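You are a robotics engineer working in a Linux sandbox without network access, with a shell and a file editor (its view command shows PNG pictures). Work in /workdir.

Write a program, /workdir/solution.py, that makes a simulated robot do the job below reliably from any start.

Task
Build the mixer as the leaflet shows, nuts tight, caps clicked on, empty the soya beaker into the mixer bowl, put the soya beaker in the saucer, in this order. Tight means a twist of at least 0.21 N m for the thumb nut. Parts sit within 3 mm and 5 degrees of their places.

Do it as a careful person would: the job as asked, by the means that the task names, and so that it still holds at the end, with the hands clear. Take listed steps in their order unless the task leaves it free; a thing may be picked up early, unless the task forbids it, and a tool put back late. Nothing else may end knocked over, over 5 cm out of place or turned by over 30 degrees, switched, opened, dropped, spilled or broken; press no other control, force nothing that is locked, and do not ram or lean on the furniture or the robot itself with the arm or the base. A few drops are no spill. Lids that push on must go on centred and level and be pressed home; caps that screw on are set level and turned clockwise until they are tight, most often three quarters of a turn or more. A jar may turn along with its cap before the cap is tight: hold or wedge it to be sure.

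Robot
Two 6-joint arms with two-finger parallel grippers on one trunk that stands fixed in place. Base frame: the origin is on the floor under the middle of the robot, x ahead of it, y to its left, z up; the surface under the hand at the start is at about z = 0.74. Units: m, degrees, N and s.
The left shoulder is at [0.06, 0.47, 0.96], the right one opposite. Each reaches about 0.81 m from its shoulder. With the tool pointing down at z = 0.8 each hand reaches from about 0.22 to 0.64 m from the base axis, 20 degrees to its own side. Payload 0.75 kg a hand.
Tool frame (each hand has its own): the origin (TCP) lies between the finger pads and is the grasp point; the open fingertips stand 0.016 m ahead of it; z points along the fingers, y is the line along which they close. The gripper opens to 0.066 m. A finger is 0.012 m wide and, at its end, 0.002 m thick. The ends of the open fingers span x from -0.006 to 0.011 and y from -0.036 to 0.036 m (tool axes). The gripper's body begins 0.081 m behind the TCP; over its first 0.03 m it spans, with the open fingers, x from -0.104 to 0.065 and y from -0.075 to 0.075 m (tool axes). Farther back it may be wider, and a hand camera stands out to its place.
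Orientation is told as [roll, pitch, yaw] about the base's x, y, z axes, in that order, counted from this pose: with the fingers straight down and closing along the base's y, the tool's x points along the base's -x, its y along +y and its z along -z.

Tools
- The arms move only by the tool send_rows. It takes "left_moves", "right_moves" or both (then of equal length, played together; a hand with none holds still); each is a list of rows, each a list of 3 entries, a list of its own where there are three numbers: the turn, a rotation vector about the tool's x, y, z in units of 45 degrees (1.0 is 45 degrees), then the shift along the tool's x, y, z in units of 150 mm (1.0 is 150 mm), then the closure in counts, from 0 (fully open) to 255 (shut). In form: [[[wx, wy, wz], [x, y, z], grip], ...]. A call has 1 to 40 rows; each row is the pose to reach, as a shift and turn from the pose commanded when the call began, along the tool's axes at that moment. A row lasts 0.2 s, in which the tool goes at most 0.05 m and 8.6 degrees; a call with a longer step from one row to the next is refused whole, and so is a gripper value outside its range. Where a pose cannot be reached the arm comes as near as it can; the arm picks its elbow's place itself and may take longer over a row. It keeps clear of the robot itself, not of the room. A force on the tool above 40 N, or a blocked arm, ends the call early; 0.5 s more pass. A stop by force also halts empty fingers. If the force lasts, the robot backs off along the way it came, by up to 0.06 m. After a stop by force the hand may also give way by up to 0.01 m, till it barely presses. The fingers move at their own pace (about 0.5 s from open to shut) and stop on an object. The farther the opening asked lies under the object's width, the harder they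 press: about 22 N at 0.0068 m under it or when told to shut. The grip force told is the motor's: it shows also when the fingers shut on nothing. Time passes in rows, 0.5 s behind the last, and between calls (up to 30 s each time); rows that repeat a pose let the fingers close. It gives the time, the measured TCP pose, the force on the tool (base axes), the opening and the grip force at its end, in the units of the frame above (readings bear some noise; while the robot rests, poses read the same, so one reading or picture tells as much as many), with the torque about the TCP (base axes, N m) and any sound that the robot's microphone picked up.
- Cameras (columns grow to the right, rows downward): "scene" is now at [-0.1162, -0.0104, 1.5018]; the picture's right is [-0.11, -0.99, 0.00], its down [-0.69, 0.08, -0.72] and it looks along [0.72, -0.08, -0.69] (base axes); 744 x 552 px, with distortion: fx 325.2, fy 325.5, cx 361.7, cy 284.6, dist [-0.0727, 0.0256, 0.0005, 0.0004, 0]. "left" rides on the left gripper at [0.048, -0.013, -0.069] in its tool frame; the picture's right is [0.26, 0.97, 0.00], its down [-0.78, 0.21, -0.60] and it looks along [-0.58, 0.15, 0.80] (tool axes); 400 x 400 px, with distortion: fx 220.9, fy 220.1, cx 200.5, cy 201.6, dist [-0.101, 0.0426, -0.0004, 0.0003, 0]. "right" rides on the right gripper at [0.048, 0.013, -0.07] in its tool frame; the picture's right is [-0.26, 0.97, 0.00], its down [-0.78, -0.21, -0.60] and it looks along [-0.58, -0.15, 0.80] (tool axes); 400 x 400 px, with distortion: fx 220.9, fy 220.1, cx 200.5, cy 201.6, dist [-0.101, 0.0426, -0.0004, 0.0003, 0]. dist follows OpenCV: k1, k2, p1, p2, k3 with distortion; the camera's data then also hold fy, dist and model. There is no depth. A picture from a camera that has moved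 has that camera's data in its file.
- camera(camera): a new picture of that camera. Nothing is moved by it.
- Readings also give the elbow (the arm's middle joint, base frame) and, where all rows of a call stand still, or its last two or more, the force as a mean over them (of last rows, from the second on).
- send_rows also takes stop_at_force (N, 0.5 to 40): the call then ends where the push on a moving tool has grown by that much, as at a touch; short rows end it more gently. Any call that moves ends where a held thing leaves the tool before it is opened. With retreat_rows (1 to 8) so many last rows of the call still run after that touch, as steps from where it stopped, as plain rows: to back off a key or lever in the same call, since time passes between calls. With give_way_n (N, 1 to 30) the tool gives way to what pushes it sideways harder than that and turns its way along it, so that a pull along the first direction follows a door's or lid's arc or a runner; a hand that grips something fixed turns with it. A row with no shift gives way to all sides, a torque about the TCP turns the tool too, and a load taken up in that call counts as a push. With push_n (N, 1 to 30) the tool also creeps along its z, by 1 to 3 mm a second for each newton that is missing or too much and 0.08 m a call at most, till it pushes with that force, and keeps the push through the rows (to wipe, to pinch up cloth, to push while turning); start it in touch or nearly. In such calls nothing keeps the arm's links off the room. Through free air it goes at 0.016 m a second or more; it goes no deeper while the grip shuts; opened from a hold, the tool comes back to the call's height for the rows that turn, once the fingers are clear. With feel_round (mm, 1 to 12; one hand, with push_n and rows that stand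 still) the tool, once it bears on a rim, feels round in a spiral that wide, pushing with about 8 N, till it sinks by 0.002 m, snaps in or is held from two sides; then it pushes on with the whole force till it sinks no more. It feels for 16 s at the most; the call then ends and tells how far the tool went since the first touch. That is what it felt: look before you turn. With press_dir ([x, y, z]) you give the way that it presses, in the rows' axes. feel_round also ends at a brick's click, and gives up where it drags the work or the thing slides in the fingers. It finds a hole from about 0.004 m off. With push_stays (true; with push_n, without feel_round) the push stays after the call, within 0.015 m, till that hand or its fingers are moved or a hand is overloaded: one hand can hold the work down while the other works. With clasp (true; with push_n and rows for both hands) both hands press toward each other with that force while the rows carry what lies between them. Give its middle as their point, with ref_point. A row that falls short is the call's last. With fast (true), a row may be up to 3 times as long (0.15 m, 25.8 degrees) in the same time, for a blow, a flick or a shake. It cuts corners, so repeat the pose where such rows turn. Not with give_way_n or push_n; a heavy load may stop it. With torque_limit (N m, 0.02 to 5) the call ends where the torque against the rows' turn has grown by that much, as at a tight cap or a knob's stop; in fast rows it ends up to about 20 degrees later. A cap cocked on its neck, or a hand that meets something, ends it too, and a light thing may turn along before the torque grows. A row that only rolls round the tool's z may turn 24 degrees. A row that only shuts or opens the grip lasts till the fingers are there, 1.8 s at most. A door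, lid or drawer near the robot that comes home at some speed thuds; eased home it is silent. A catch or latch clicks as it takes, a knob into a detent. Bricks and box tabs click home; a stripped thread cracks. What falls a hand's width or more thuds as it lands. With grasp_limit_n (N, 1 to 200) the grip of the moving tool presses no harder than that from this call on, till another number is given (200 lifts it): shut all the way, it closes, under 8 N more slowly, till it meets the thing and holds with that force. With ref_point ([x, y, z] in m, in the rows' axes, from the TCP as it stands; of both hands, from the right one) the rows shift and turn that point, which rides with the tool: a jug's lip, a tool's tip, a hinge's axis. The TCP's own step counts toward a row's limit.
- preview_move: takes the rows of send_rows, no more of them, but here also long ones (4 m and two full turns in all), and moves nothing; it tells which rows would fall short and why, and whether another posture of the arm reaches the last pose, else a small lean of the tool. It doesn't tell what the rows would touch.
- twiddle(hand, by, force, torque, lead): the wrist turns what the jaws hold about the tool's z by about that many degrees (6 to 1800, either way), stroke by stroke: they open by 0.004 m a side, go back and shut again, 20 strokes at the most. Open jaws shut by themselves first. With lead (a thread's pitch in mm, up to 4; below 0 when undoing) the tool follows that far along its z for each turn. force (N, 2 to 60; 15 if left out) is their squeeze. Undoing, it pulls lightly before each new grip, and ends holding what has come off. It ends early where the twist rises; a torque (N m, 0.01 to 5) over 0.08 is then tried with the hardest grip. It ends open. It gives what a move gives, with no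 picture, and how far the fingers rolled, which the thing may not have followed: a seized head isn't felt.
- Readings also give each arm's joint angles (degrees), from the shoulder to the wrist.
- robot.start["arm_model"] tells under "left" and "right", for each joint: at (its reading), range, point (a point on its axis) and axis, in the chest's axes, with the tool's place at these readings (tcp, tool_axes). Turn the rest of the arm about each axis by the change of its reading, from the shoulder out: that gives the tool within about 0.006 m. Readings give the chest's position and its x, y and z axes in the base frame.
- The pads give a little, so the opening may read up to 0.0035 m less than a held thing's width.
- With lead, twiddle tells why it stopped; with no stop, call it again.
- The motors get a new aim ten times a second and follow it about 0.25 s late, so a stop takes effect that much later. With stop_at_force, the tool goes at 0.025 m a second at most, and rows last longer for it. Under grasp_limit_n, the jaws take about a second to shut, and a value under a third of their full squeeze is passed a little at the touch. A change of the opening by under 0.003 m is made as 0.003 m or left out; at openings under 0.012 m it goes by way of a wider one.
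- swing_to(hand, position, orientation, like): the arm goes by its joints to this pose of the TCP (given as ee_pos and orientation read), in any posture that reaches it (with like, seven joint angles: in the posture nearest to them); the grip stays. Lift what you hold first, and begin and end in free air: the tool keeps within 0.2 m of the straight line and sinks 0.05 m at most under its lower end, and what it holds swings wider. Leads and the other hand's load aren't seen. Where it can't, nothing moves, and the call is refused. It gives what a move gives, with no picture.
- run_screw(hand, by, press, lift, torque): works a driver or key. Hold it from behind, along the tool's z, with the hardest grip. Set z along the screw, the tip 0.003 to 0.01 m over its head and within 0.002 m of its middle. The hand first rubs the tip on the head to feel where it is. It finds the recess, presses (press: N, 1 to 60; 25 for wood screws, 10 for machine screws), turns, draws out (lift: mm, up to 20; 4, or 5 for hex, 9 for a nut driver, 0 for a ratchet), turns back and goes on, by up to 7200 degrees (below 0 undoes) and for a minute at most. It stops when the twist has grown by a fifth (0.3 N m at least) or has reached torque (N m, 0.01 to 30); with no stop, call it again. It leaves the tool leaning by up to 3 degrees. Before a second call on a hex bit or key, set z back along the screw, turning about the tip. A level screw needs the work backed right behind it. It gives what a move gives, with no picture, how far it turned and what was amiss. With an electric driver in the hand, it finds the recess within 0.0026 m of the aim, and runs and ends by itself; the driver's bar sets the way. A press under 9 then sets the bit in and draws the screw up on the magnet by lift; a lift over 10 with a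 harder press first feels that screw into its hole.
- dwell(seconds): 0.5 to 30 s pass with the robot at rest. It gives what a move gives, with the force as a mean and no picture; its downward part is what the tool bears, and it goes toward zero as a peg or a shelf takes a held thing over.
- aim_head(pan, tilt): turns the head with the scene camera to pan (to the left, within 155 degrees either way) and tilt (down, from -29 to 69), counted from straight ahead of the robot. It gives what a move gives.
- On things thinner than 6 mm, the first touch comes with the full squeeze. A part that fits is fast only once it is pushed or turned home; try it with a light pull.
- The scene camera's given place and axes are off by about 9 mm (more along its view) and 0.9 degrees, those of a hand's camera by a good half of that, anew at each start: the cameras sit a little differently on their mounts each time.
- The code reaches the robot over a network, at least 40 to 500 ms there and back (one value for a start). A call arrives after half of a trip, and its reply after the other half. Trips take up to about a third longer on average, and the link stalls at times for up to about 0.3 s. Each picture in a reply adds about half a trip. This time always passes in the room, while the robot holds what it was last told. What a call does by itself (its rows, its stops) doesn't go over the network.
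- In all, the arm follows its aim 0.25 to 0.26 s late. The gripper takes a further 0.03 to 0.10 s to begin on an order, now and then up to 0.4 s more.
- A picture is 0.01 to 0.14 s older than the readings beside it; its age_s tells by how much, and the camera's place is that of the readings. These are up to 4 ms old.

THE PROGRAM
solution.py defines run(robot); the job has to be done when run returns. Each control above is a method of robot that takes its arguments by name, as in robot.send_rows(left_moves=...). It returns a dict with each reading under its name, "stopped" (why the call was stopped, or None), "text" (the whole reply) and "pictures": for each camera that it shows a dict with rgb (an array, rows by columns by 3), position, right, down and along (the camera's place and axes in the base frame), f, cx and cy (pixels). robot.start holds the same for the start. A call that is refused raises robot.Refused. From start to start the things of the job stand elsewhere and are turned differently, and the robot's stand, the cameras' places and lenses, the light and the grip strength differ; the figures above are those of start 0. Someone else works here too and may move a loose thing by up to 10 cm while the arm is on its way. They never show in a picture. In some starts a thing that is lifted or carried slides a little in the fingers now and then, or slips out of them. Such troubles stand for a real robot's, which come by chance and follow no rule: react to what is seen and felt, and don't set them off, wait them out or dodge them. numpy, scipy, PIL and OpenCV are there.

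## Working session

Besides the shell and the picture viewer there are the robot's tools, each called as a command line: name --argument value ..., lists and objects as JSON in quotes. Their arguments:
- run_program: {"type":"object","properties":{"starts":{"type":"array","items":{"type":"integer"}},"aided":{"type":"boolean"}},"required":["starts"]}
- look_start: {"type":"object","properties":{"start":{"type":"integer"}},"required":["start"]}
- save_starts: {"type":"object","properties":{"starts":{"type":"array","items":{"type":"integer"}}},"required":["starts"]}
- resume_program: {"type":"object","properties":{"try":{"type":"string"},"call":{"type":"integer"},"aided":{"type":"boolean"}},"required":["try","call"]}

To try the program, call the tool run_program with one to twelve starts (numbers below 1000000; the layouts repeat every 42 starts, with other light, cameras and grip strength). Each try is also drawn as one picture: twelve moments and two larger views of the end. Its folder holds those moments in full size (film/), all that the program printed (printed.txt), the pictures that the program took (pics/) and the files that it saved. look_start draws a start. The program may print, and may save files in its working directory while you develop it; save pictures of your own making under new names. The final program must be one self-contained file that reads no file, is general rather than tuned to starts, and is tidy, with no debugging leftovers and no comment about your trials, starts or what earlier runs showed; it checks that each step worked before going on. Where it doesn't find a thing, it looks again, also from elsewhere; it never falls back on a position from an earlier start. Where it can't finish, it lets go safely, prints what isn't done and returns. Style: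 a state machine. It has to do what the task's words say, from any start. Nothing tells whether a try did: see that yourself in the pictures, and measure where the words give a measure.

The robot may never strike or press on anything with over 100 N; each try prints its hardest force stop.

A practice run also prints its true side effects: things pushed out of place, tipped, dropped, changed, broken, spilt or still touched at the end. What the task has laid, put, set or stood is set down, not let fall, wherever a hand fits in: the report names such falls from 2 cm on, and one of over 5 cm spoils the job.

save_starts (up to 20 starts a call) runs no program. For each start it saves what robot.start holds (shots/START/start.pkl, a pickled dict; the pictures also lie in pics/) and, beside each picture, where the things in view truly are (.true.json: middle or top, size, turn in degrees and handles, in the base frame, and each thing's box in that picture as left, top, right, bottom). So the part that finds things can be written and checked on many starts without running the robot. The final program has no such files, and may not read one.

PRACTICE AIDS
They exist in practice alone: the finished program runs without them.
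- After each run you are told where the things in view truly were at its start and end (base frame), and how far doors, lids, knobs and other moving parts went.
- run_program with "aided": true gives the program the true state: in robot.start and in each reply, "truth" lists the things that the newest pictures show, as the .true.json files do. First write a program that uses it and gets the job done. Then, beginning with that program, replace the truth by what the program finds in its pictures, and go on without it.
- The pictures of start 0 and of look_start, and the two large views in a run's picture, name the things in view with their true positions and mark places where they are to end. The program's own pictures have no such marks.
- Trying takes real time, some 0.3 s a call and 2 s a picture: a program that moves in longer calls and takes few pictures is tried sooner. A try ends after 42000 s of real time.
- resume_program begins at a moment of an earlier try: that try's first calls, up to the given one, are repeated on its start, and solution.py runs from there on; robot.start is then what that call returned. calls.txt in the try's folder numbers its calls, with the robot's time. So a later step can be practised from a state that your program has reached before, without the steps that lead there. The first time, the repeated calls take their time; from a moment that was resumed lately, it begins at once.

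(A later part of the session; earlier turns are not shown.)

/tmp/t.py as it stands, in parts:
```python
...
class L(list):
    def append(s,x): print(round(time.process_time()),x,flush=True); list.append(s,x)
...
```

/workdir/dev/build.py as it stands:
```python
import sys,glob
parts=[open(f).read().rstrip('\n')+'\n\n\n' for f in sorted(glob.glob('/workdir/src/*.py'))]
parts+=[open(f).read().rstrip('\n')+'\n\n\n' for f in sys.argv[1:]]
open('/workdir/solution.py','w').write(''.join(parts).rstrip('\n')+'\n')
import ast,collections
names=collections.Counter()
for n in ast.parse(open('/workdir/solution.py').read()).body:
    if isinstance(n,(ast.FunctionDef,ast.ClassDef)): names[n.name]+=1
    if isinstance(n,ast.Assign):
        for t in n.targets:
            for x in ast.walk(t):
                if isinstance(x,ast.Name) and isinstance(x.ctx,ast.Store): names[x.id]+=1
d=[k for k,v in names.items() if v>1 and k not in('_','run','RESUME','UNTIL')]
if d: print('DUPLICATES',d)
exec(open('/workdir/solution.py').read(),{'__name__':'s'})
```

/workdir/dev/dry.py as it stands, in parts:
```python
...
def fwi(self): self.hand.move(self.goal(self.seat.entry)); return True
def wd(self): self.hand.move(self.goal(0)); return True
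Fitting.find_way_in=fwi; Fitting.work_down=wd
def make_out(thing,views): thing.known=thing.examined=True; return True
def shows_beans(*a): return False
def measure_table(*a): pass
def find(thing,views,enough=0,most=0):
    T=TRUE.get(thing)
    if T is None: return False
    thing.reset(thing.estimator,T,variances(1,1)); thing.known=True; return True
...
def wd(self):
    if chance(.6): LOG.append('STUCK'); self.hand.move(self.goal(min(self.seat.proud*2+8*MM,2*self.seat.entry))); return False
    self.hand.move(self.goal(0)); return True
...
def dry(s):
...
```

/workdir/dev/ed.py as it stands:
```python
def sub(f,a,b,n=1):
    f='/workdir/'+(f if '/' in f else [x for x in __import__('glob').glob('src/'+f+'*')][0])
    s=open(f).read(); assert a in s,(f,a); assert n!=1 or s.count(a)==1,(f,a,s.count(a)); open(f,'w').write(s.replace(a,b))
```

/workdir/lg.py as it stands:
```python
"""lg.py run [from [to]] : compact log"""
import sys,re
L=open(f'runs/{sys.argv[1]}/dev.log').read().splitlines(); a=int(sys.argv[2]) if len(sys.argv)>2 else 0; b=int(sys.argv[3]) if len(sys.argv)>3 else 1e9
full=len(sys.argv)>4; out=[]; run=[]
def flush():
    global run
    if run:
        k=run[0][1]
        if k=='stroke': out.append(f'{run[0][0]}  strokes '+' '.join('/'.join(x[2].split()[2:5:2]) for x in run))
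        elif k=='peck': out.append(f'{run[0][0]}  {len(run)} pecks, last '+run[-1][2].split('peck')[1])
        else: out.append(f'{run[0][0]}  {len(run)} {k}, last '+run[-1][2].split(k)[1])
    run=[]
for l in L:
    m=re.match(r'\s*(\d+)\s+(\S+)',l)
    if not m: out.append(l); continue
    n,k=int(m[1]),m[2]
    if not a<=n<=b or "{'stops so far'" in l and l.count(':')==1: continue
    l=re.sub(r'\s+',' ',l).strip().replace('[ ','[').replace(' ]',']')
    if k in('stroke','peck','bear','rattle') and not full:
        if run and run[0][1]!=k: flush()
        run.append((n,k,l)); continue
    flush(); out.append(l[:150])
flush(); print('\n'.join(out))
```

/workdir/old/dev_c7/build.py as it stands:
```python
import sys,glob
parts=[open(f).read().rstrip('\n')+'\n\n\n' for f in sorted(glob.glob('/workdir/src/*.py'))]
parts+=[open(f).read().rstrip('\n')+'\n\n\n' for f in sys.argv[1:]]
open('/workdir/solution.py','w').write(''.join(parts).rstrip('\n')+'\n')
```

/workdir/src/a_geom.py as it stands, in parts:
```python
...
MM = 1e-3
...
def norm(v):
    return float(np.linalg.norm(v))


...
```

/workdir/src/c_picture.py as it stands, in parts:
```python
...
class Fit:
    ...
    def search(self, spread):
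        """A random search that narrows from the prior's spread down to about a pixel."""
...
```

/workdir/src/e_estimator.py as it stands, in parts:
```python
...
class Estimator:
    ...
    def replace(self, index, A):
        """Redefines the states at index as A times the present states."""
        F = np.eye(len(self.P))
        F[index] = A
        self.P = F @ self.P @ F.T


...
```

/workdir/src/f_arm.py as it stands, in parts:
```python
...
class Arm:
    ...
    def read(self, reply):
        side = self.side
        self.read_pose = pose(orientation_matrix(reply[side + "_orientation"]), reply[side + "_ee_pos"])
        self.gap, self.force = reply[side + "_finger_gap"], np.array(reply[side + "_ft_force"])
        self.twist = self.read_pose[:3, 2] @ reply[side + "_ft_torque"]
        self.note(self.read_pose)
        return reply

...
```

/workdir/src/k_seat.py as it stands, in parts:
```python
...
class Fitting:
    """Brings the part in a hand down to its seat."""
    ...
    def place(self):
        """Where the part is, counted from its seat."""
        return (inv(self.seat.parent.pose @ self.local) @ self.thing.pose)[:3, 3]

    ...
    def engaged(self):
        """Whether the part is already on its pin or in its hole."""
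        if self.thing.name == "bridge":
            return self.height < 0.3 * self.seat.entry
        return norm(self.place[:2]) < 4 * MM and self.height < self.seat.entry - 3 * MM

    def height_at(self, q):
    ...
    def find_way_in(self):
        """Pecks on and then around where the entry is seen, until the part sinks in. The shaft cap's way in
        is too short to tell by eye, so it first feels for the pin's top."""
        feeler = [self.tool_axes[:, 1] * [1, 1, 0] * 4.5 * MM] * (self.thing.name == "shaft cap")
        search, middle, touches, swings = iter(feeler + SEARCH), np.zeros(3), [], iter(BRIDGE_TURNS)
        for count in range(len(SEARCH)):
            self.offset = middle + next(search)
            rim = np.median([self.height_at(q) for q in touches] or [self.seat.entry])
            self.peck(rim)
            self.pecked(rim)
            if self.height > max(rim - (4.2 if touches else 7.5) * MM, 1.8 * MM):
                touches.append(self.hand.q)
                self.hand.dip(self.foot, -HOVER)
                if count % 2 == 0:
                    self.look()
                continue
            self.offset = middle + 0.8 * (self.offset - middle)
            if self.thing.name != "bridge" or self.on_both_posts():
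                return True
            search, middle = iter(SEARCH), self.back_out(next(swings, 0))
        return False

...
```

```bash
cd /workdir && for s in 58 68 73 47; do echo "## $s"; grep -E "SETBACK|!!|Trace|Error" runs/069_start$s/dev.log | cut -c1-170 | tail -9; done; tail -14 runs/069_start47/dev.log | cut -c1-160
```

```text
## 58
   94 SETBACK the bush is not where it was seen walk_stand/stage_any/stage/pick_up/take_hold/reach_for/confirm
  597 SETBACK the bridge does not show in its place check_seat
  609 SETBACK the bridge does not show in its place check_seat
  621 SETBACK the bridge does not show in its place check_seat
  654 SETBACK the bridge does not show in its place check_seat
  666 SETBACK the bridge does not show in its place check_seat
  678 SETBACK the bridge does not show in its place check_seat
## 68
  155    !! row 4 (left hand): the arm was blocked; the commanded pose is now the measured 
  247 SETBACK the left arm was stopped: left hand out of reach, approached as far as the arm can fit/work_down/rattle/check
  473 SETBACK the bridge does not show in its place check_seat
  485 SETBACK the bridge does not show in its place check_seat
  497 SETBACK the bridge does not show in its place check_seat
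  532 SETBACK the bridge does not show in its place check_seat
  544 SETBACK the bridge does not show in its place check_seat
  556 SETBACK the bridge does not show in its place check_seat
## 73
   43 SETBACK the bridge is not where it was seen walk_stand/stage_any/stage/pick_up/take_hold/reach_for/confirm
  481 SETBACK the bridge does not show in its place check_seat
  493 SETBACK the bridge does not show in its place check_seat
  505 SETBACK the bridge does not show in its place check_seat
  539 SETBACK the bridge does not show in its place check_seat
  551 SETBACK the bridge does not show in its place check_seat
  563 SETBACK the bridge does not show in its place check_seat
## 47
  102    !! row 3 (right hand): the force on the tool passed its limit at 40 N (the reading
  348 SETBACK the bridge does not show in its place check_seat
  360 SETBACK the bridge does not show in its place check_seat
  372 SETBACK the bridge does not show in its place check_seat
  410 SETBACK the bridge does not show in its place check_seat
  422 SETBACK the bridge does not show in its place check_seat
  434 SETBACK the bridge does not show in its place check_seat
  421    look bridge:False 0.16
  422    look bridge:False 0.14
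  422 SETBACK the bridge does not show in its place check_seat
  422 == recover (fit the bridge) t 834
  425 == check_seat (fit the bridge) t 839
  427    look bridge:False 0.21
  428    look bridge:False 0.30
  430    look bridge:False 0.23
  431    look bridge:False 0.24
  433    look bridge:False 0.20
  434    look bridge:False 0.21
  434 SETBACK the bridge does not show in its place check_seat
  434 == give_up (fit the bridge) t 858
  435 stand [ 410.9 -156.6  116.8] t 863 setbacks 6
```

```bash
cd /workdir && grep -A6 "== fetch (fit the bridge" runs/069_start47/dev.log | cut -c1-160 | head -8;  python lg.py 069_start47 85 125 full | cut -c1-170; python lg.py 069_start68 135 160 full | cut -c1-170;  python lg.py 069_start68 205 275 full | cut -c1-170
```

```text
  322 == fetch (fit the bridge) t 655
  322   pick bridge right cost 0.0 lean 0 w 42 [ 478.8 -441.5  745.2] -> [ 412.4 -155.8  849.5]
  333    gap 41.4 in hand [-0.5  0.3  0.3] turn [-0.  -0.2  0.1]
  333 == fit (fit the bridge) t 673
  338    look bridge:None 0.00
  338    let go at [-285.8   76.4  -81.8] seen False [0. 0. 0.]
  338 == check_seat (fit the bridge) t 680
--
85 make_out nut True 1.29 axis [-0. -0. 10.]
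90 make_out shaft cap True 1.30 axis [0. 0. 10.]
98 bear [-0. -0. 0.] at [491.3 -192.4 822.3] read [23.9 7.5 -0.7] gap 7.8
99 bear [-2.5 -0. 0.] at [481.7 -191.4 820.9] read [26.7 6.3 -0.7] gap 7.8
100 bear [-4.5 0.1 0.] at [468.4 -189.4 817.5] read [25.2 5.5 -0.7] gap 7.8
101 bear [-5.8 0.4 0.] at [451.7 -184.2 813.9] read [23.1 5.9 0.] gap 6.1
102 !! row 3 (right hand): the force on the tool passed its limit at 40 N (the reading
102 bear [-6.3 0.9 0.] at [438.5 -178.3 811.6] read [0. 1.7 -0.2] gap 4.4
103 bear [-0. 0. 0.] at [429.1 -173.3 811.9] read [19. 5.3 -17.3] gap 4.4
104 bear [-1.7 0.4 0.] at [416.4 -168. 811.6] read [19.2 6.1 -16.8] gap 4.4
105 bear [-2.8 0.8 0.] at [402.3 -160.9 811.3] read [19.9 7.3 -17.7] gap 4.2
106 bear [-3.6 1.3 0.] at [385.8 -150.6 811.] read [14.3 7.1 -17.5] gap 3.8
107 bear [-3.7 1.6 0.] at [371.2 -139.2 810.6] read [18.6 6.4 -17.8] gap 2.9
110 pull right -1.0 -32 creep [558.3 -80.8 61.5] want [474. -67.5 29.2] guess [479.7 -69.7 31.6]
114 == walk_stand (fit the bowl) t 260 [478.8 -83.7 33.]
122 bear [0. -0. 0.] at [373.3 -152.2 797.8] read [4.9 19.7 0.3] gap 7.8
123 bear [2.1 -2.8 0.] at [379.5 -161.4 796.4] read [-7.4 6.6 -0.1] gap 7.6
124 bear [3.3 -3.9 0.] at [384.6 -170.3 794.9] read [-6.2 7.5 -6.] gap 6.3
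125 bear [4.6 -5. 0.] at [398.4 -185.4 794.8] read [-3.7 9.4 0.4] gap 6.1
137 == walk_stand (fit the bowl) t 316 [581.4 -66.8 90.3]
146 bear [-0. -0. 0.] at [572.5 61.1 822.6] read [25.5 -13.9 -0.8] gap 7.8
147 bear [-1.9 -0.2 0.] at [565.3 63.5 822.1] read [26.9 -9.8 -0.2] gap 7.8
148 bear [-4.1 -0.6 0.] at [558.3 65.1 821.3] read [29.8 -7. 0.5] gap 7.8
149 bear [-6.4 -1.1 0.] at [549.2 65.6 820.2] read [19.7 3.1 1.5] gap 7.8
150 bear [-8.2 -1.8 0.] at [540.5 66.3 817.7] read [27.4 -0.9 2.9] gap 7.8
151 bear [-10.1 -2.5 0.] at [531.1 66.5 814.5] read [27.7 1.8 2.5] gap 7.8
152 bear [-11.8 -3.4 0.] at [521.8 66.9 811.3] read [28.4 4.8 3.4] gap 8.1
153 bear [-13.5 -4.4 0.] at [512.2 66.6 808.6] read [28.1 7. 2.2] gap 8.1
154 bear [-15.1 -5.6 0.] at [504.6 65.9 807.2] read [29.8 8.9 1.9] gap 8.1
155 !! row 4 (left hand): the arm was blocked; the commanded pose is now the measured
155 bear [-17. -6.8 0.] at [500.2 64.5 806.6] read [5.1 -5.6 1.4] gap 8.1
156 bear [-0. -0. 0.] at [501.5 60. 807.] read [16. 4.2 -10.] gap 7.8
157 bear [-3.4 -1.4 0.] at [497.4 56. 808.2] read [12.9 8.2 -10.1] gap 7.8
158 bear [-5.8 -2.6 0.] at [482.8 45.8 807.2] read [13.3 3.2 -3.8] gap 7.8
159 bear [-6.2 -3.2 0.] at [464.1 35.4 804.2] read [15.6 -0.4 -5.2] gap 8.1
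160 bear [-5.8 -3.6 0.] at [447.4 24.6 802.2] read [20. -5.4 -6.7] gap 8.1
206 == walk_stand (fit the bowl) t 463 [456.4 -124.6 131.]
206 == gather (fit the bowl) t 463
206 == make_room (fit the bowl) t 463
206 == fetch (fit the bowl) t 463
206 pick bowl left cost 1.3 lean 35 w 2 [605. 272. 776.3] -> [456.4 -124.6 754.]
218 gap 3.8 in hand [1. -1. -4.8] turn [1.3 -2.8 2.9]
218 == fit (fit the bowl) t 490
227 peck off [0. 0.] rim 6.0 yaw 0.0 at [1.7 0.5 10.8]
235 peck off [0. 0.] rim 10.9 yaw 0.0 at [0.1 -2.6 4.6]
239 rattle 11.8 [1.2 -0.5 6.7]
243 rattle 12.3 [0.6 -0. 9.6]
247 SETBACK the left arm was stopped: left hand out of reach, approached as far as the arm can fit/work_down/rattle/check
247 == recover (fit the bowl) t 558
260 == fetch (fit the bowl) t 582
260 pick bowl left cost 1.1 lean 0 w 2 [612. 337.7 776.3] -> [452.9 -124.9 754.1]
271 gap 2.6 in hand [-3.7 -1.7 4.8] turn [0.2 0.4 2.3]
271 == fit (fit the bowl) t 604
```

```bash
cd /workdir && cat > /tmp/e.py <<'E'
exec(open('dev/ed.py').read())
sub('k_seat','''        if self.thing.name == "bridge":
            return self.height < 0.3 * self.seat.entry
        return norm(self.place[:2]) < 4 * MM and self.height < self.seat.entry - 3 * MM
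''','''        if self.thing.name == "bridge":
            return norm(self.place[:2]) < 10 * MM and self.height < 0.3 * self.seat.entry
        return norm(self.place[:2]) < 4 * MM and self.height < self.seat.entry - 3 * MM
''')
sub('k_seat','''                touches.append(self.hand.q)
''','''                touches += [self.hand.q] * (self.thing.name != "bowl")  # the bowl gives too much in the fingers
''')
E
python /tmp/e.py && python dev/build.py dev/aid.py && cat dryall.sh && mkdir -p /tmp/dry && time F=0 ./dryall.sh 3 5
```

```text
#!/bin/bash
# dryall.sh starts... -> /tmp/dry/N.txt
mkdir -p /tmp/dry; cd /workdir; printf '%s\n' "$@" | xargs -P2 -I{} sh -c 'V=1 timeout 900 python dev/dry.py {} > /tmp/dry/{}.txt 2>&1'
for s in "$@"; do tail -1 /tmp/dry/$s.txt | cut -c1-${W:-300}; done
3 OK t47 mem 416 rows 5186 [ 413 -126  137] pulls 4 moves 4 
5 OK t45 mem 501 rows 5183 [ 415 -119  -46] pulls 4 moves 3 ['beaker:l4.6>(335,280)']
real	0m48.280s
user	1m25.262s
sys	0m7.417s
```

```bash
cd /workdir && python - <<'E'
s=open('dev/dry.py').read()
s=s.replace("Fitting.find_way_in=fwi; Fitting.work_down=wd\n","Fitting.find_way_in=fwi; Fitting.work_down=wd\n_flg=Fitting.let_go\ndef flg(F):\n    assert norm(F.place)<0.02,('let go far from seat',F.place)\n    return _flg(F)\nFitting.let_go=flg\n",1)
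s=s.replace("def wd(self): self.hand.move","def wd(self): assert norm(self.place[:2])<0.02; self.hand.move")
open('dev/dry.py','w').write(s)
E
```

```text
(no output)
```

run_program --starts '[58,68,73,47]' --aided true

```text
start 58: the program ran to its end; ended at 2480 s after 1136 calls; force stops 0; side effects: none; picture: runs/070_start58/film.png
truly, at the start (base frame, m): mixer stand middle [0.501, -0.026, 0.808], turned -85.0 degrees; mixer bowl middle [0.586, 0.318, 0.776], turned -98.0 degrees; mixer paddle middle [0.658, -0.299, 0.807], turned 58.0 degrees; mixer bridge middle [0.348, -0.049, 0.745], turned -91.0 degrees; long sleeve middle [0.41, -0.295, 0.795], turned -84.0 degrees; long sleeve middle [0.415, -0.355, 0.795], turned -84.0 degrees; shaft bush middle [0.427, -0.22, 0.75], turned -145.0 degrees; mixer crank middle [0.67, -0.061, 0.757], turned 82.0 degrees; thumb nut middle [0.502, -0.496, 0.747], turned 38.0 degrees; thumb nut middle [0.323, -0.131, 0.749], turned 90.0 degrees; shaft cap middle [0.534, -0.23, 0.748], turned 78.0 degrees; crank cap middle [0.436, -0.55, 0.751], turned -149.0 degrees; soya beaker middle [0.356, 0.166, 0.783], turned -118.0 degrees; saucer top [0.368, 0.333, 0.744], turned -81.0 degrees; saucer middle [0.368, 0.333, 0.746], turned -81.0 degrees
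truly, at the end (base frame, m): mixer stand middle [0.45, -0.123, 0.808], turned -52.0 degrees; mixer bowl middle [0.451, -0.121, 0.79], turned 152.0 degrees; mixer paddle middle [0.45, -0.122, 0.825], turned 34.0 degrees; mixer bridge middle [0.45, -0.122, 0.854], turned -52.0 degrees; long sleeve middle [0.526, -0.221, 0.801], turned -102.0 degrees; long sleeve middle [0.372, -0.024, 0.801], turned -43.0 degrees; shaft bush middle [0.451, -0.122, 0.859], turned -134.0 degrees; mixer crank middle [0.47, -0.15, 0.885], turned -55.0 degrees; thumb nut middle [0.373, -0.024, 0.866], turned 78.0 degrees; thumb nut middle [0.527, -0.221, 0.866], turned 42.0 degrees; shaft cap middle [0.451, -0.122, 0.889], turned 99.0 degrees; crank cap middle [0.491, -0.179, 0.898], turned -113.0 degrees; soya beaker middle [0.367, 0.333, 0.787], turned -109.0 degrees; saucer top [0.368, 0.333, 0.744], turned -81.0 degrees; saucer middle [0.368, 0.333, 0.746], turned -81.0 degrees; peg board middle [0.388, -0.373, 0.753], turned -84.0 degrees
The job is done.

start 68: the program ran to its end; ended at 2105 s after 1009 calls; force stops 0; side effects: none; picture: runs/070_start68/film.png
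truly, at the start (base frame, m): mixer stand middle [0.565, -0.059, 0.808], turned -95.0 degrees; mixer bowl middle [0.598, 0.278, 0.776], turned -88.0 degrees; mixer paddle middle [0.698, -0.425, 0.807], turned 21.0 degrees; mixer bridge middle [0.359, -0.049, 0.745], turned -98.0 degrees; long sleeve middle [0.419, -0.26, 0.795], turned -87.0 degrees; long sleeve middle [0.423, -0.32, 0.795], turned -87.0 degrees; shaft bush middle [0.36, -0.302, 0.758], turned 21.0 degrees; mixer crank middle [0.572, -0.414, 0.757], turned 70.0 degrees; thumb nut middle [0.417, -0.488, 0.747], turned 53.0 degrees; thumb nut middle [0.338, -0.43, 0.751], turned -160.0 degrees; shaft cap middle [0.486, -0.281, 0.748], turned -114.0 degrees; crank cap middle [0.435, -0.179, 0.751], turned -85.0 degrees; soya beaker middle [0.443, 0.163, 0.783], turned 74.0 degrees; saucer top [0.432, 0.307, 0.744], turned -99.0 degrees; peg board middle [0.395, -0.336, 0.753], turned -87.0 degrees; saucer middle [0.432, 0.307, 0.746], turned -99.0 degrees
truly, at the end (base frame, m): mixer stand middle [0.458, -0.119, 0.808], turned -52.0 degrees; mixer bowl middle [0.459, -0.117, 0.79], turned -121.0 degrees; mixer paddle middle [0.458, -0.118, 0.825], turned 46.0 degrees; mixer bridge middle [0.458, -0.119, 0.854], turned -52.0 degrees; long sleeve middle [0.535, -0.218, 0.801], turned -104.0 degrees; long sleeve middle [0.382, -0.02, 0.801], turned -46.0 degrees; shaft bush middle [0.458, -0.118, 0.859], turned 28.0 degrees; mixer crank middle [0.434, -0.094, 0.885], turned 136.0 degrees; thumb nut middle [0.535, -0.217, 0.866], turned 76.0 degrees; thumb nut middle [0.382, -0.02, 0.866], turned -2.0 degrees; shaft cap middle [0.458, -0.117, 0.889], turned -103.0 degrees; crank cap middle [0.408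, -0.069, 0.898], turned -54.0 degrees; soya beaker middle [0.432, 0.306, 0.787], turned 94.0 degrees; saucer top [0.432, 0.307, 0.744], turned -99.0 degrees; peg board middle [0.393, -0.337, 0.753], turned -86.0 degrees; saucer middle [0.432, 0.307, 0.746], turned -99.0 degrees
The job is done.

start 73: the program ran to its end; ended at 1975 s after 961 calls; force stops 0; side effects: none; picture: runs/070_start73/film.png
truly, at the start (base frame, m): mixer stand middle [0.557, -0.02, 0.808], turned 94.0 degrees; mixer bowl middle [0.538, 0.309, 0.776], turned 100.0 degrees; mixer paddle middle [0.57, -0.292, 0.807], turned 50.0 degrees; mixer bridge middle [0.337, -0.003, 0.745], turned 113.0 degrees; long sleeve middle [0.375, -0.29, 0.795], turned -95.0 degrees; long sleeve middle [0.37, -0.349, 0.795], turned -95.0 degrees; shaft bush middle [0.472, -0.416, 0.75], turned -84.0 degrees; mixer crank middle [0.372, -0.569, 0.757], turned -103.0 degrees; thumb nut middle [0.293, -0.251, 0.751], turned -76.0 degrees; thumb nut middle [0.456, -0.291, 0.747], turned -82.0 degrees; shaft cap middle [0.382, -0.441, 0.756], turned -18.0 degrees; crank cap middle [0.455, -0.225, 0.751], turned 67.0 degrees; soya beaker middle [0.308, 0.204, 0.783], turned -10.0 degrees; saucer top [0.338, 0.345, 0.744], turned -84.0 degrees; peg board middle [0.341, -0.362, 0.753], turned -95.0 degrees; saucer middle [0.338, 0.345, 0.746], turned -84.0 degrees
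truly, at the end (base frame, m): mixer stand middle [0.417, -0.126, 0.808], turned 140.0 degrees; mixer bowl middle [0.416, -0.125, 0.79], turned 4.0 degrees; mixer paddle middle [0.416, -0.126, 0.825], turned 49.0 degrees; mixer bridge middle [0.416, -0.126, 0.854], turned 140.0 degrees; long sleeve middle [0.512, -0.206, 0.801], turned -78.0 degrees; long sleeve middle [0.321, -0.046, 0.801], turned -57.0 degrees; shaft bush middle [0.417, -0.126, 0.859], turned -52.0 degrees; mixer crank middle [0.442, -0.149, 0.885], turned -41.0 degrees; thumb nut middle [0.321, -0.045, 0.866], turned 156.0 degrees; thumb nut middle [0.513, -0.206, 0.866], turned -58.0 degrees; shaft cap middle [0.417, -0.126, 0.889], turned 14.0 degrees; crank cap middle [0.469, -0.172, 0.898], turned 154.0 degrees; soya beaker middle [0.339, 0.344, 0.787], turned -95.0 degrees; saucer top [0.338, 0.345, 0.744], turned -84.0 degrees; saucer middle [0.338, 0.345, 0.746], turned -84.0 degrees; peg board middle [0.341, -0.364, 0.753], turned -95.0 degrees
The job is done.

start 47: the program ran to its end; ended at 1894 s after 936 calls; force stops 0; side effects: none; picture: runs/070_start47/film.png
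truly, at the start (base frame, m): mixer stand middle [0.551, -0.082, 0.808], turned 61.0 degrees; mixer bowl middle [0.569, 0.251, 0.776], turned 69.0 degrees; mixer paddle middle [0.629, -0.384, 0.807], turned 108.0 degrees; mixer bridge middle [0.304, -0.089, 0.745], turned -97.0 degrees; long sleeve middle [0.38, -0.353, 0.795], turned -96.0 degrees; long sleeve middle [0.374, -0.413, 0.795], turned -96.0 degrees; shaft bush middle [0.616, -0.52, 0.75], turned -2.0 degrees; mixer crank middle [0.534, -0.589, 0.757], turned -146.0 degrees; thumb nut middle [0.338, -0.279, 0.747], turned 165.0 degrees; thumb nut middle [0.275, -0.084, 0.751], turned 136.0 degrees; shaft cap middle [0.506, -0.37, 0.748], turned -15.0 degrees; crank cap middle [0.426, -0.618, 0.751], turned 59.0 degrees; soya beaker middle [0.393, 0.161, 0.783], turned 169.0 degrees; saucer top [0.335, 0.28, 0.744], turned -100.0 degrees; saucer middle [0.335, 0.28, 0.746], turned -100.0 degrees
truly, at the end (base frame, m): mixer stand middle [0.409, -0.133, 0.808], turned -48.0 degrees; mixer bowl middle [0.41, -0.132, 0.79], turned -23.0 degrees; mixer paddle middle [0.41, -0.133, 0.825], turned 132.0 degrees; mixer bridge middle [0.409, -0.134, 0.854], turned -48.0 degrees; long sleeve middle [0.326, -0.04, 0.801], turned -54.0 degrees; long sleeve middle [0.492, -0.227, 0.801], turned -84.0 degrees; shaft bush middle [0.41, -0.134, 0.859], turned 31.0 degrees; mixer crank middle [0.433, -0.16, 0.885], turned -49.0 degrees; thumb nut middle [0.492, -0.227, 0.866], turned 136.0 degrees; thumb nut middle [0.326, -0.04, 0.866], turned 69.0 degrees; shaft cap middle [0.411, -0.134, 0.89], turned 10.0 degrees; crank cap middle [0.456, -0.187, 0.898], turned 136.0 degrees; soya beaker middle [0.336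, 0.282, 0.787], turned 161.0 degrees; saucer top [0.335, 0.28, 0.744], turned -100.0 degrees; peg board middle [0.345, -0.425, 0.753], turned -96.0 degrees; saucer middle [0.335, 0.28, 0.746], turned -100.0 degrees
The job is done.
```

```bash
cd /workdir && cat > sm.py <<'E'
import sys,glob,re
for f in sorted(sum([glob.glob('runs/%s*/dev.log'%a) for a in sys.argv[1:]],[])):
    fits=[]; tw=[]; heard=[]; notes=[]
    for l in open(f):
        n=l.split()[0] if l.split() else ''
        m=re.search(r'== fit \(fit the (.*?)\)',l)
        if m: fits.append([m[1],0,0,0])
        if 'peck off' in l: fits[-1][1]+=1
        if ' rattle ' in l: fits[-1][2]+=1
        if 'back out' in l: fits[-1][3]+=1
        if 'final twist' in l: tw.append(l.split()[-1])
        m=re.search(r"'heard': '(.*?)'",l)
        if m: heard.append(n+':'+m[1])
        if 'SETBACK' in l or '!!' in l or 'Error' in l: notes.append(' '.join(l.split())[:130])
    print('##',f.split('/')[1],' '.join('%s:%d%s%s'%(a.replace(' ','_'),b,'r%d'%c*bool(c),'B%d'%d*bool(d)) for a,b,c,d in fits),'| tw',*tw,'|',*heard)
    for x in notes: print('    ',x)
E
python sm.py 070
```

```text
## 070_start47 bowl:1 paddle:1 sleeve:1 sleeve:1 bridge:1 bush:1r2 nut:1 nut:4 crank:1 crank_cap:4 shaft_cap:4 | tw -0.39 -0.46 | 795:snap 854:snap
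     72 !! row 6 (right hand): the held thing left the tool; the commanded pose is now the
     72 SETBACK the nut slipped out of the fingers walk_stand/stage_any/stage/pick_up/check
     132 !! row 2 (right hand): the held thing left the tool; the commanded pose is now the
## 070_start58 bowl:2 paddle:1r1 sleeve:5 sleeve:1r1 bridge:8r1 bush:1r1 nut:1 nut:3 crank:1 crank_cap:1 shaft_cap:4 | tw -0.41 -0.38 | 989:snap 1051:snap
## 070_start68 bowl:0 bowl:1 paddle:1r2 sleeve:9 sleeve:3 bridge:2 bush:1r1 nut:3 nut:2 crank:1 crank_cap:1 shaft_cap:3 | tw -0.38 -0.39 | 862:snap 918:snap
     154 !! row 4 (left hand): the arm was blocked; the commanded pose is now the measured
     218 SETBACK a straight move is out of reach fit/approach/move
## 070_start73 bowl:1 paddle:1 sleeve:2 sleeve:2r1 bridge:3 bush:1r1 nut:3 nut:3 crank:3 crank_cap:1 shaft_cap:2 | tw -0.39 -0.39 | 821:snap 875:snap
     110 SETBACK the fingers did not close on the nut as meant walk_stand/stage_some/stage_any/stage/pick_up/take_hold/take
     177 SETBACK the nut is the other way round walk_stand/stage_any/stage/pick_up/take_hold/reach_for/confirm
```

View /workdir/runs/070_start68/film.png

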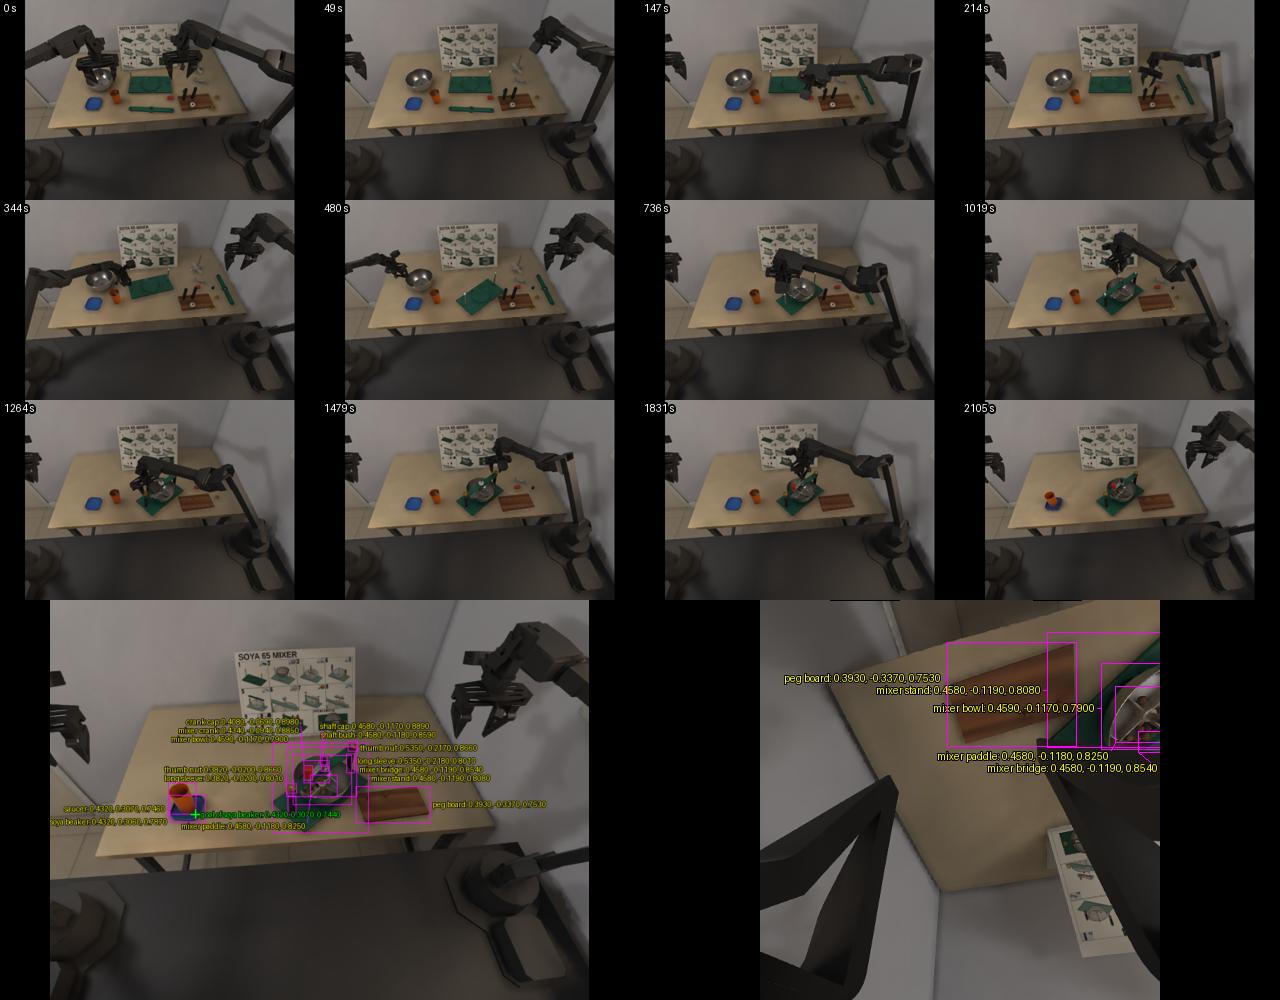

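```bash
cd /workdir && python lg.py 070_start68 195 260 | cut -c1-150; python lg.py 070_start47 55 100 | cut -c1-150;  python lg.py 070_start73 90 200 | cut -c1-150
```

```text
195  2 bear, last  [-1. -0.8 0.] at [544.4 -225.6 786.2] read [21.1 11. -2.7] gap 4.3
199 pull right -1.0 -11 [485.2 -106.9 138.1] want [467.6 -123.1 127.1] guess [468.6 -127.6 127.1]
203 == walk_stand (fit the bowl) t 455 [462.7 -122.2 127.2]
203 == gather (fit the bowl) t 455
203 == make_room (fit the bowl) t 455
203 == fetch (fit the bowl) t 455
203 pick bowl left cost 2.3 lean 20 w 2 [604.2 273. 776.2] -> [462.7 -122.2 754.]
216 look bowl:False 0.36
216 gap 2.6 in hand [0.5 0. -0.4] turn [0. 0. 0.]
216 == fit (fit the bowl) t 489
218 SETBACK a straight move is out of reach fit/approach/move
218 == recover (fit the bowl) t 495
230 == fetch (fit the bowl) t 517
230 pick bowl left cost 2.3 lean 20 w 2 [612.6 334. 776.3] -> [462.2 -122.2 754.1]
243 gap 2.6 in hand [2.2 0. 0.3] turn [0.2 1.7 -0.6]
243 == fit (fit the bowl) t 539
245 look bowl:False 0.48
252  1 pecks, last  off [0. 0.] rim 6.0 yaw 0.0 at [-2.7 -0.4 1.3]
257 let go at [-4.6 -2.5 -0.4] seen True [0.7 -0.3 -1.]
257 == check_seat (fit the bowl) t 565
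59 == walk_stand (fit the bowl) t 125 [560.4 -81.3 61.4]
64 make_out nut True 1.24 axis [-0. -0. 10.]
64 pick nut right cost 0.1 lean 0 w 28 [288.8 -87.4 747.] -> [476. -444. 740.]
72 !! row 6 (right hand): the held thing left the tool; the commanded pose is now the
72 SETBACK the nut slipped out of the fingers walk_stand/stage_any/stage/pick_up/check
72 == recover (fit the bowl) t 156
75 == seek (fit the bowl) t 161
82 find nut True 0.92 [290. -87.2 747.]
82 == walk_stand (fit the bowl) t 174 [555.3 -88.2 61.3]
86 make_out nut True 1.30 axis [-0. -0. 10.]
90 make_out nut True 1.30 axis [-0. -0. 10.]
94 make_out shaft cap True 1.31 axis [0. 0. 10.]
94 pick nut right cost 0.1 lean 0 w 28 [291. -88.2 747.] -> [476. -444. 740.]
92 make_out nut True 0.98 axis [0. -0. 10.]
96 make_out nut True 0.94 axis [4.5 2. -8.7]
101 make_out bush True 1.00 axis [0. -0. 10.]
101 pick nut right cost 4.6 lean 44 w 28 [298.2 -250.6 753.] -> [488. -341.2 756.3]
110 SETBACK the fingers did not close on the nut as meant walk_stand/stage_some/stage_any/stage/pick_up/take_hold/take
110 == recover (fit the bowl) t 269
113 == seek (fit the bowl) t 273
120 find nut True 0.83 [296. -250.7 753.7]
120 == walk_stand (fit the bowl) t 287 [561.7 -22.3 95.7]
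124 make_out nut True 1.01 axis [-3.7 9.1 -1.9]
133  9 bear, last  [-3.5 -2.6 0.] at [418.3 62. 773.4] read [14.9 -2. -8.5] gap 8.1
144 pull left 1.0 32 [561.8 -22.3 95.6] want [497.6 -47.7 127.7] guess [493.8 -35.3 127.]
148 == walk_stand (fit the bowl) t 352 [492.5 -35.5 126.6]
156  9 bear, last  [-1.6 -4. 0.] at [334. -44.8 796.8] read [-1.7 21.4 -11.1] gap 7.8
167 pull left 1.0 32 [492.5 -35.5 126.6] want [450.6 -90.2 158.6] guess [447.4 -90.8 158.2]
171 == walk_stand (fit the bowl) t 393 [451.1 -94.4 156.7]
171 pick nut right cost 0.4 lean 15 w 28 [462.9 -291.1 747.] -> [464. -348. 740.]
177 SETBACK the nut is the other way round walk_stand/stage_any/stage/pick_up/take_hold/reach_for/confirm
177 == recover (fit the bowl) t 410
180 == walk_stand (fit the bowl) t 414 [451.1 -94.4 156.7]
189  5 bear, last  [-1.9 -2.2 0.] at [523. -205.4 786.1] read [16.5 15.7 0.3] gap 6.1
196 pull right -1.0 -17 [451.1 -94.4 156.7] want [431.6 -125.8 139.7] guess [428.8 -124.5 139.5]
200 == walk_stand (fit the bowl) t 450 [424.4 -123.7 140.3]
200 == gather (fit the bowl) t 450
200 == make_room (fit the bowl) t 450
200 pick nut right cost 2.2 lean 15 w 28 [296.2 -251.2 754.6] -> [455.5 -486.1 753.7]
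```

```bash
cd /workdir && sed -n 1,75p src/j_carry.py
```

```text
# ---------------------------------------------------------------------------
# Carrying: choosing a grasp that suits both ends of the way, picking up, setting down
# ---------------------------------------------------------------------------

Plan = namedtuple("Plan", "cost hand grasp opening back target")
LIFT = 0.035
HOVER = 4 * MM
HOPELESS = 25.0
SAUCER_FLOOR = 4.5 * MM


def meets_table(T):
    """A quick test of tool poses: whether the gripper's body, its camera or a fingertip would be in the table."""
    corners = np.array([(-108, 80, -76), (-108, -80, -76), (72, 80, -76), (72, -80, -76), (72, 0, -60), (9, 0, 16)]) * MM
    return (T[..., 2, :3] @ corners.T).min(-1) + T[..., 2, 3] < TABLE_Z - 2 * MM


def carrying_costs(hand, ways, start, targets, rise, finesse, extra=None):
    """How awkward it is for the arm to go with each grasp (rows) from start to each target (columns).
    extra gives a further cost for the tool's poses at the targets."""
    at_start = start @ np.array([way.entry for way in ways])
    cost = (0.5 * hand.strain(at_start) + 0.1 * hand.strain(raised(at_start, LIFT)) + 0.3 * hand.view_cost(at_start) +
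            [0.3 * (way.lean / 45) ** 2 + 0.5 * way.pinch.rough for way in ways])
    costs, good = np.full((len(ways), len(targets)), np.inf), np.flatnonzero(np.isfinite(cost) & ~meets_table(at_start))
    for some in np.array_split(good, len(good) * len(targets) // 50000 + 1):
        at_end = targets[None] @ np.array([way.held for way in ways])[some, None]
        roll = hand.readings_for(at_end)[..., 5] - hand.readings_for(at_start[some])[:, None, 5]
        costs[some] = cost[some, None] + 0.05 * np.abs(roll) + finesse * (
            0.5 * hand.strain(at_end) + 0.5 * hand.strain(raised(at_end, rise)) + hand.view_cost(at_end) +
            2 * (1 + at_end[..., 2, 2])) + (extra(at_end) if extra else 0) + np.where(meets_table(at_end), np.inf, 0)
    return costs


def exit_room(hand, around, T, pinch, rise):
    """How near the hand comes to other things as it comes down to T, opens and draws back."""
    opening = min(pinch.width + 8 * MM, hand.OPENING)
    poses = [raised(T, height) for height in (0, rise / 2, rise)] + [backed(T, 0.025)]
    return min(hand.clearance(around, P, opening, False) for P in poses)


def carries_level(hand, A, B):
    """Whether the hand can get from A to B, high over the table, without tipping what it holds."""
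    def top(T, height, pull):
        return pose(T[:3, :3], np.r_[T[:2, 3] + unit(hand.shoulder[:2] - T[:2, 3]) * pull, height])

    return any(any(hand.level_ways(top(A, height, pull), top(B, height, pull)))
               for height in (0.98, 1.05) for pull in (0, 0.04))


def plan_carry(hands, thing, start, targets, rise, extra=None, rough=False, foresee=False):
    """The best way to take the thing from start to one of the targets, coming down from rise above it."""
    world, targets, ways = thing.world, np.array(targets), list(grasps(thing.kind, start, rough))
    if not ways:
        return None
    costs = np.array([carrying_costs(hand, ways, start, targets, rise, 0.4 if rough else 1, extra) for hand in hands])
    for failed in thing.failed:
        costs += 1.5 * np.array([[np.abs(np.diag(failed.T @ start[:3, :3] @ way.entry[:3, :3])).min() > 0.95] for way in ways])
    around, near_start = world.obstacles(thing), world.obstacles(thing, foresee=foresee)
    everything = world.obstacles(thing, foresee=foresee)
    everything.add(thing.shape, start)
    entries, exits, best = {}, {}, None
    for h, i, j in zip(*np.unravel_index(np.argsort(costs, None)[:np.isfinite(costs).sum()], costs.shape)):
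        hand, way, cost = hands[h], ways[i], costs[h, i, j]
        if best and cost > best.cost or len(exits) > 500:
            break
        if (h, i) not in entries:
            entries[h, i] = hand.access(start @ way.entry, way.pinch, near_start, everything)
        if entries[h, i]:
            end = raised(targets[j] @ way.held, 2 * MM * rough)
            key = h, way.pinch.width, np.round(end, 2).tobytes()
            if key not in exits:
                exits[key] = exit_room(hand, around, end, way.pinch, rise)
            opening, back, side = entries[h, i]
            cost += 4 * soft(side, 4.5 * MM, MM) + 0.3 * (soft(exits[key], 6 * MM, 0) + soft(opening - way.pinch.width, 0.02, 0))
            if exits[key] > 0.3 * MM and (not best or cost < best.cost) and (
```

run_program --starts '[63,64,69,61,130,136,42,44]' --aided true

```text
start 63: the simulator could not run this start; take another

start 64: the simulator could not run this start; take another

start 69: the simulator could not run this start; take another

start 61: the simulator could not run this start; take another

start 130: the simulator could not run this start; take another

start 136: the simulator could not run this start; take another

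start 42: the simulator could not run this start; take another

start 44: the simulator could not run this start; take another
```

```bash
cd /workdir && python sm.py 071
```

```text
## 071_start130  | tw |
## 071_start136  | tw |
## 071_start42  | tw |
## 071_start44  | tw |
## 071_start61  | tw |
## 071_start63  | tw |
## 071_start64  | tw |
## 071_start69  | tw |
```

```bash
cd /workdir && for d in runs/071*; do echo "$d: $(ls $d | tr '\n' ' ') :: $(tail -1 $d/dev.log | cut -c1-100)"; done; free -m | head -2; df -h /workdir /tmp | cat; dmesg 2>/dev/null | tail -5; ps aux --sort=-rss | head -5 | cut -c1-150; cat /sys/fs/cgroup/memory.events 2>/dev/null
```

```text
runs/071_start130: ck dev.log look pics printed.txt solution.py  ::    39   drag bridge right [246.  -62.5 740.1] -> [ 281.  -123.1  740.1]
runs/071_start136: ck dev.log look pics printed.txt solution.py  ::    39   pick bridge right cost 0.3 lean 0 w 42 [335.2 -14.9 745. ] -> [ 476. -588.  740.]
runs/071_start42: ck dev.log look pics printed.txt solution.py  ::    39 == gather (fit the bowl) t 66
runs/071_start44: ck dev.log look pics printed.txt solution.py  ::    39   pick beaker left cost 0.3 lean 0 w 54 [385.   18.2 782.6] -> [464. 360. 740.]
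runs/071_start61: ck dev.log look pics printed.txt solution.py  ::    39   drag bridge right [249.  -57.8 740. ] -> [259.4 -96.4 740. ]
runs/071_start63: ck dev.log look pics printed.txt solution.py  ::    39 == walk_stand (fit the bowl) t 67 [572.4  -5.6  93.1]
runs/071_start64: ck dev.log look pics printed.txt solution.py  ::    39   find stand True 0.68 [544.  -82.3 809.5]
runs/071_start69: ck dev.log look pics printed.txt solution.py  ::    39   pick bridge right cost 0.2 lean 0 w 42 [290.1  -7.  745. ] -> [ 476. -552.  740.]
               total        used        free      shared  buff/cache   available
Mem:            3984         324        3699          13         169        3659
Filesystem      Size  Used Avail Use% Mounted on
/dev/vda        252G  3.2G   78G   4% /
/dev/vda        252G  3.2G   78G   4% /
USER       PID %CPU %MEM    VSZ   RSS TTY      STAT START   TIME COMMAND
root         1  0.5  0.3  65120 12828 ?        S<Ll Jan02   0:58 /process_api --firecracker-init --addr 0.0.0.0:2024 --max-ws-buffer-size 32768 --bloc
agent     9903  0.0  0.1   7112  4208 ?        R    00:14   0:00 ps aux --sort=-rss
agent     9905  0.0  0.0   7696  3416 ?        S    00:14   0:00 cut -c1-150
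```

```bash
cd /workdir && sed -n 1,140p src/c_picture.py; python - <<'E'
import resource
r=lambda:resource.getrusage(0).ru_maxrss//1024
import numpy,cv2,scipy.spatial.transform; print('imports',r())
exec(open('solution.py').read(),{'__name__':'s'}); print('module',r())
E
```

```text
# ---------------------------------------------------------------------------
# Pictures: colours, edges, and fitting a shape to them
# ---------------------------------------------------------------------------

def soft(x, low, high):
    return np.clip((x - low) / (high - low), 0, 1)


# How much a pixel looks like a material, from its redness, yellowness and lightness
# (logarithms, counted from the colour of the table).
LOOKS = {
    "green": lambda red, yellow, light: soft(red, -0.15, -0.55),
    "black": lambda red, yellow, light: soft(light, -0.5, -1.1) * soft(np.abs(red + 0.15), 0.45, 0.25),
    "brass": lambda red, yellow, light: soft(yellow, 0.2, 0.6) * soft(red, 0.55, 0.35),
    "red": lambda red, yellow, light: soft(red, 0.4, 0.9) * soft(yellow, 0.5, 0.2),
    "orange": lambda red, yellow, light: soft(red, 0.25, 0.6) * soft(yellow, 0.2, 0.6),
    "blue": lambda red, yellow, light: soft(yellow, -0.4, -0.8),
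    "wood": lambda red, yellow, light: soft(red, 0.08, 0.3),
    "white": lambda red, yellow, light: soft(yellow, -0.05, -0.2) * soft(light, -0.7, -0.3) * soft(red, -0.4, -0.25),
    "steel": lambda red, yellow, light: soft(yellow, -0.05, -0.25) * soft(light, -1.2, -0.7) * soft(red, -0.4, -0.25),
}
MATERIALS = list(LOOKS)


def blur(image, sigma):
    return cv2.GaussianBlur(image, (0, 0), sigma)


def slopes(image):
    return (cv2.Sobel(image, cv2.CV_32F, dx, 1 - dx, scale=0.125) for dx in (1, 0))


def sample(image, pixels):
    pixels = pixels.astype(np.float32)
    return cv2.remap(image, pixels[..., 0], pixels[..., 1], cv2.INTER_LINEAR, borderMode=cv2.BORDER_REPLICATE)


class Picture:
    def __init__(self, data):
        self.rgb = blur(data["rgb"].astype(np.float32), 0.6)
        self.height, self.width = self.rgb.shape[:2]
        self.focal = np.array([data["f"], data.get("fy", data["f"])])
        self.middle = np.array([data["cx"], data["cy"]])
        self.dist = np.array(data.get("dist", np.zeros(5)), float)
        axes = np.column_stack([data["right"], data["down"], data["along"]])
        self.given_pose = pose(Rotation.from_matrix(axes).as_matrix(), data["position"])
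        self.covered = np.zeros((self.height, self.width), np.uint8)
        self.cache = {}

    def balance(self, table_colour):
        """Tells colours relative to the table's, which cancels the light and the colour cast."""
        self.level = self.rgb / table_colour.astype(np.float32)
        r, g, b = cv2.split(np.log(self.level + 0.04))
        self.tones = r - g, g - b, (r + g + b) / 3

    def project(self, points):
        xy = points[..., :2] / np.maximum(points[..., 2:], 1e-3)
        r2 = np.minimum((xy * xy).sum(-1, keepdims=True), 3.0)
        k1, k2, p1, p2, k3 = self.dist
        gain = 1 + r2 * (k1 + r2 * (k2 + r2 * k3)) + 2 * np.clip(xy, -2, 2) @ [[p2], [p1]]
        return (xy * gain + r2 * [p2, p1]) * self.focal + self.middle

    def rays(self, pixels):
        K = np.array([[self.focal[0], 0, self.middle[0]], [0, self.focal[1], self.middle[1]], [0, 0, 1]])
        xy = cv2.undistortPoints(np.asarray(pixels, float).reshape(-1, 1, 2), K, self.dist)[:, 0]
        return np.column_stack([xy, np.ones(len(xy))])

    def shows(self, pixels, border=3):
        u, v = pixels[..., 0], pixels[..., 1]
        inside = (u > border) & (u < self.width - border) & (v > border) & (v < self.height - border)
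        return inside & (self.covered[np.where(inside, v, 0).astype(int), np.where(inside, u, 0).astype(int)] == 0)

    def looks(self, material):
        if material not in self.cache:
            self.cache[material] = LOOKS[MATERIALS[material]](*self.tones).astype(np.float32)
        return self.cache[material]

    def busy(self):
        """Where there are sharp edges of any colour."""
        gx, gy = slopes(self.level)
        return soft(np.sqrt((gx * gx + gy * gy).mean(2)) / (0.012 + 0.03 * self.level.mean(2)), 0.5, 1.2)

    def edge_field(self, material, scale):
        """Per pixel: the material's step (two channels) and the edges' doubled direction (two)."""
        if "grain" not in self.cache:
            gx, gy = slopes(self.level)
            xx, xy, yy = ((a * b).mean(2) for a, b in ((gx, gx), (gx, gy), (gy, gy)))
            total = xx + yy + (0.012 + 0.03 * self.level.mean(2)) ** 2
            self.cache["grain"] = np.dstack([xx - yy, 2 * xy]) * ((self.covered == 0) / total)[..., None]
        if (material, scale) not in self.cache:
            step = np.dstack(list(slopes(self.looks(material)))) * (self.covered == 0)[..., None]
            field = np.dstack([-step * 2.5 * np.hypot(scale, 1.0), self.cache["grain"] * np.hypot(scale / 1.6, 1.0)])
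            self.cache[material, scale] = blur(field.astype(np.float32), scale)
        return self.cache[material, scale]


class Contour:
    """The visible edges of a shape at pose T in the camera's frame, as they fall in a picture."""

    def __init__(self, picture, shape, T, blockers=(), most=220):
        eye = inv(T)[:3, 3]
        rows = shape.outline(eye)
        points = apply(T, rows[:, :3])
        pixels = picture.project(points)
        run = picture.project(points + rows[:, 3:6] @ T[:3, :3].T * 1e-4) - pixels
        length = np.linalg.norm(run, axis=1) * rows[:, 9] / 1e-4
        length *= (points[:, 2] > 0.02) & picture.shows(pixels)
        spacing = max(1.3, length.sum() / (1.6 * most))
        pick = np.flatnonzero(np.diff(np.r_[0.5, 0.5 + np.cumsum(length) / spacing].astype(int)))
        if len(pick):
            beside = rows[pick, :3] + rows[pick, 6:9] * 0.6 * MM
            hidden = shape.hides(eye, beside + unit(eye - beside) * MM, 0.0)
            for other, at, margin in blockers:
                back = inv(at)
                lifted = points[pick] - unit(points[pick]) * (3 * margin + MM)
                hidden |= other.hides(back[:3, 3], apply(back, lifted), margin)
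            pick = pick[~hidden]
        rows, self.points, self.pixels = rows[pick], points[pick], pixels[pick]
        self.count = len(pick)
        self.weight = np.maximum(length[pick], spacing)
        self.material, self.crease, self.edge = rows[:, 10].astype(int), rows[:, 11] > 0, rows[:, 12]
        pull = np.stack([picture.project(self.points + d * 1e-5) - self.pixels for d in np.eye(3)], 2) / 1e-5
        self.normal = unit(run[pick][:, ::-1] * [1, -1])
        outward = np.einsum("nij,nj->ni", pull, rows[:, 6:9] @ T[:3, :3].T)
        self.normal *= np.sign((self.normal * outward).sum(1, keepdims=True))
        self.motion = np.concatenate([pull, cross((self.points - T[:3, 3])[:, None], pull)], 2)
        self.jacobian = np.einsum("ni,nij->nj", self.normal, self.motion)


class Fit:
    """A shape's pose in a picture, with the information on it and how well the edges bear it out."""
    REACH = np.arange(-7, 7.1, 0.5)
    SCALES = (1.0, 2.0, 4.0, 8.0)
    FEWEST = 10

    def __init__(self, picture, shape, prior, spread, blockers=(), seed=0):
        self.picture, self.shape, self.blockers = picture, shape, blockers
        self.prior, self.stiffness = prior, np.linalg.inv(spread + 1e-12 * np.eye(6))
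        self.pose, self.support, self.likeness, self.length, self.surprise = prior, 0.0, 0.0, 0.0, 0.0
imports 77
module 103
```

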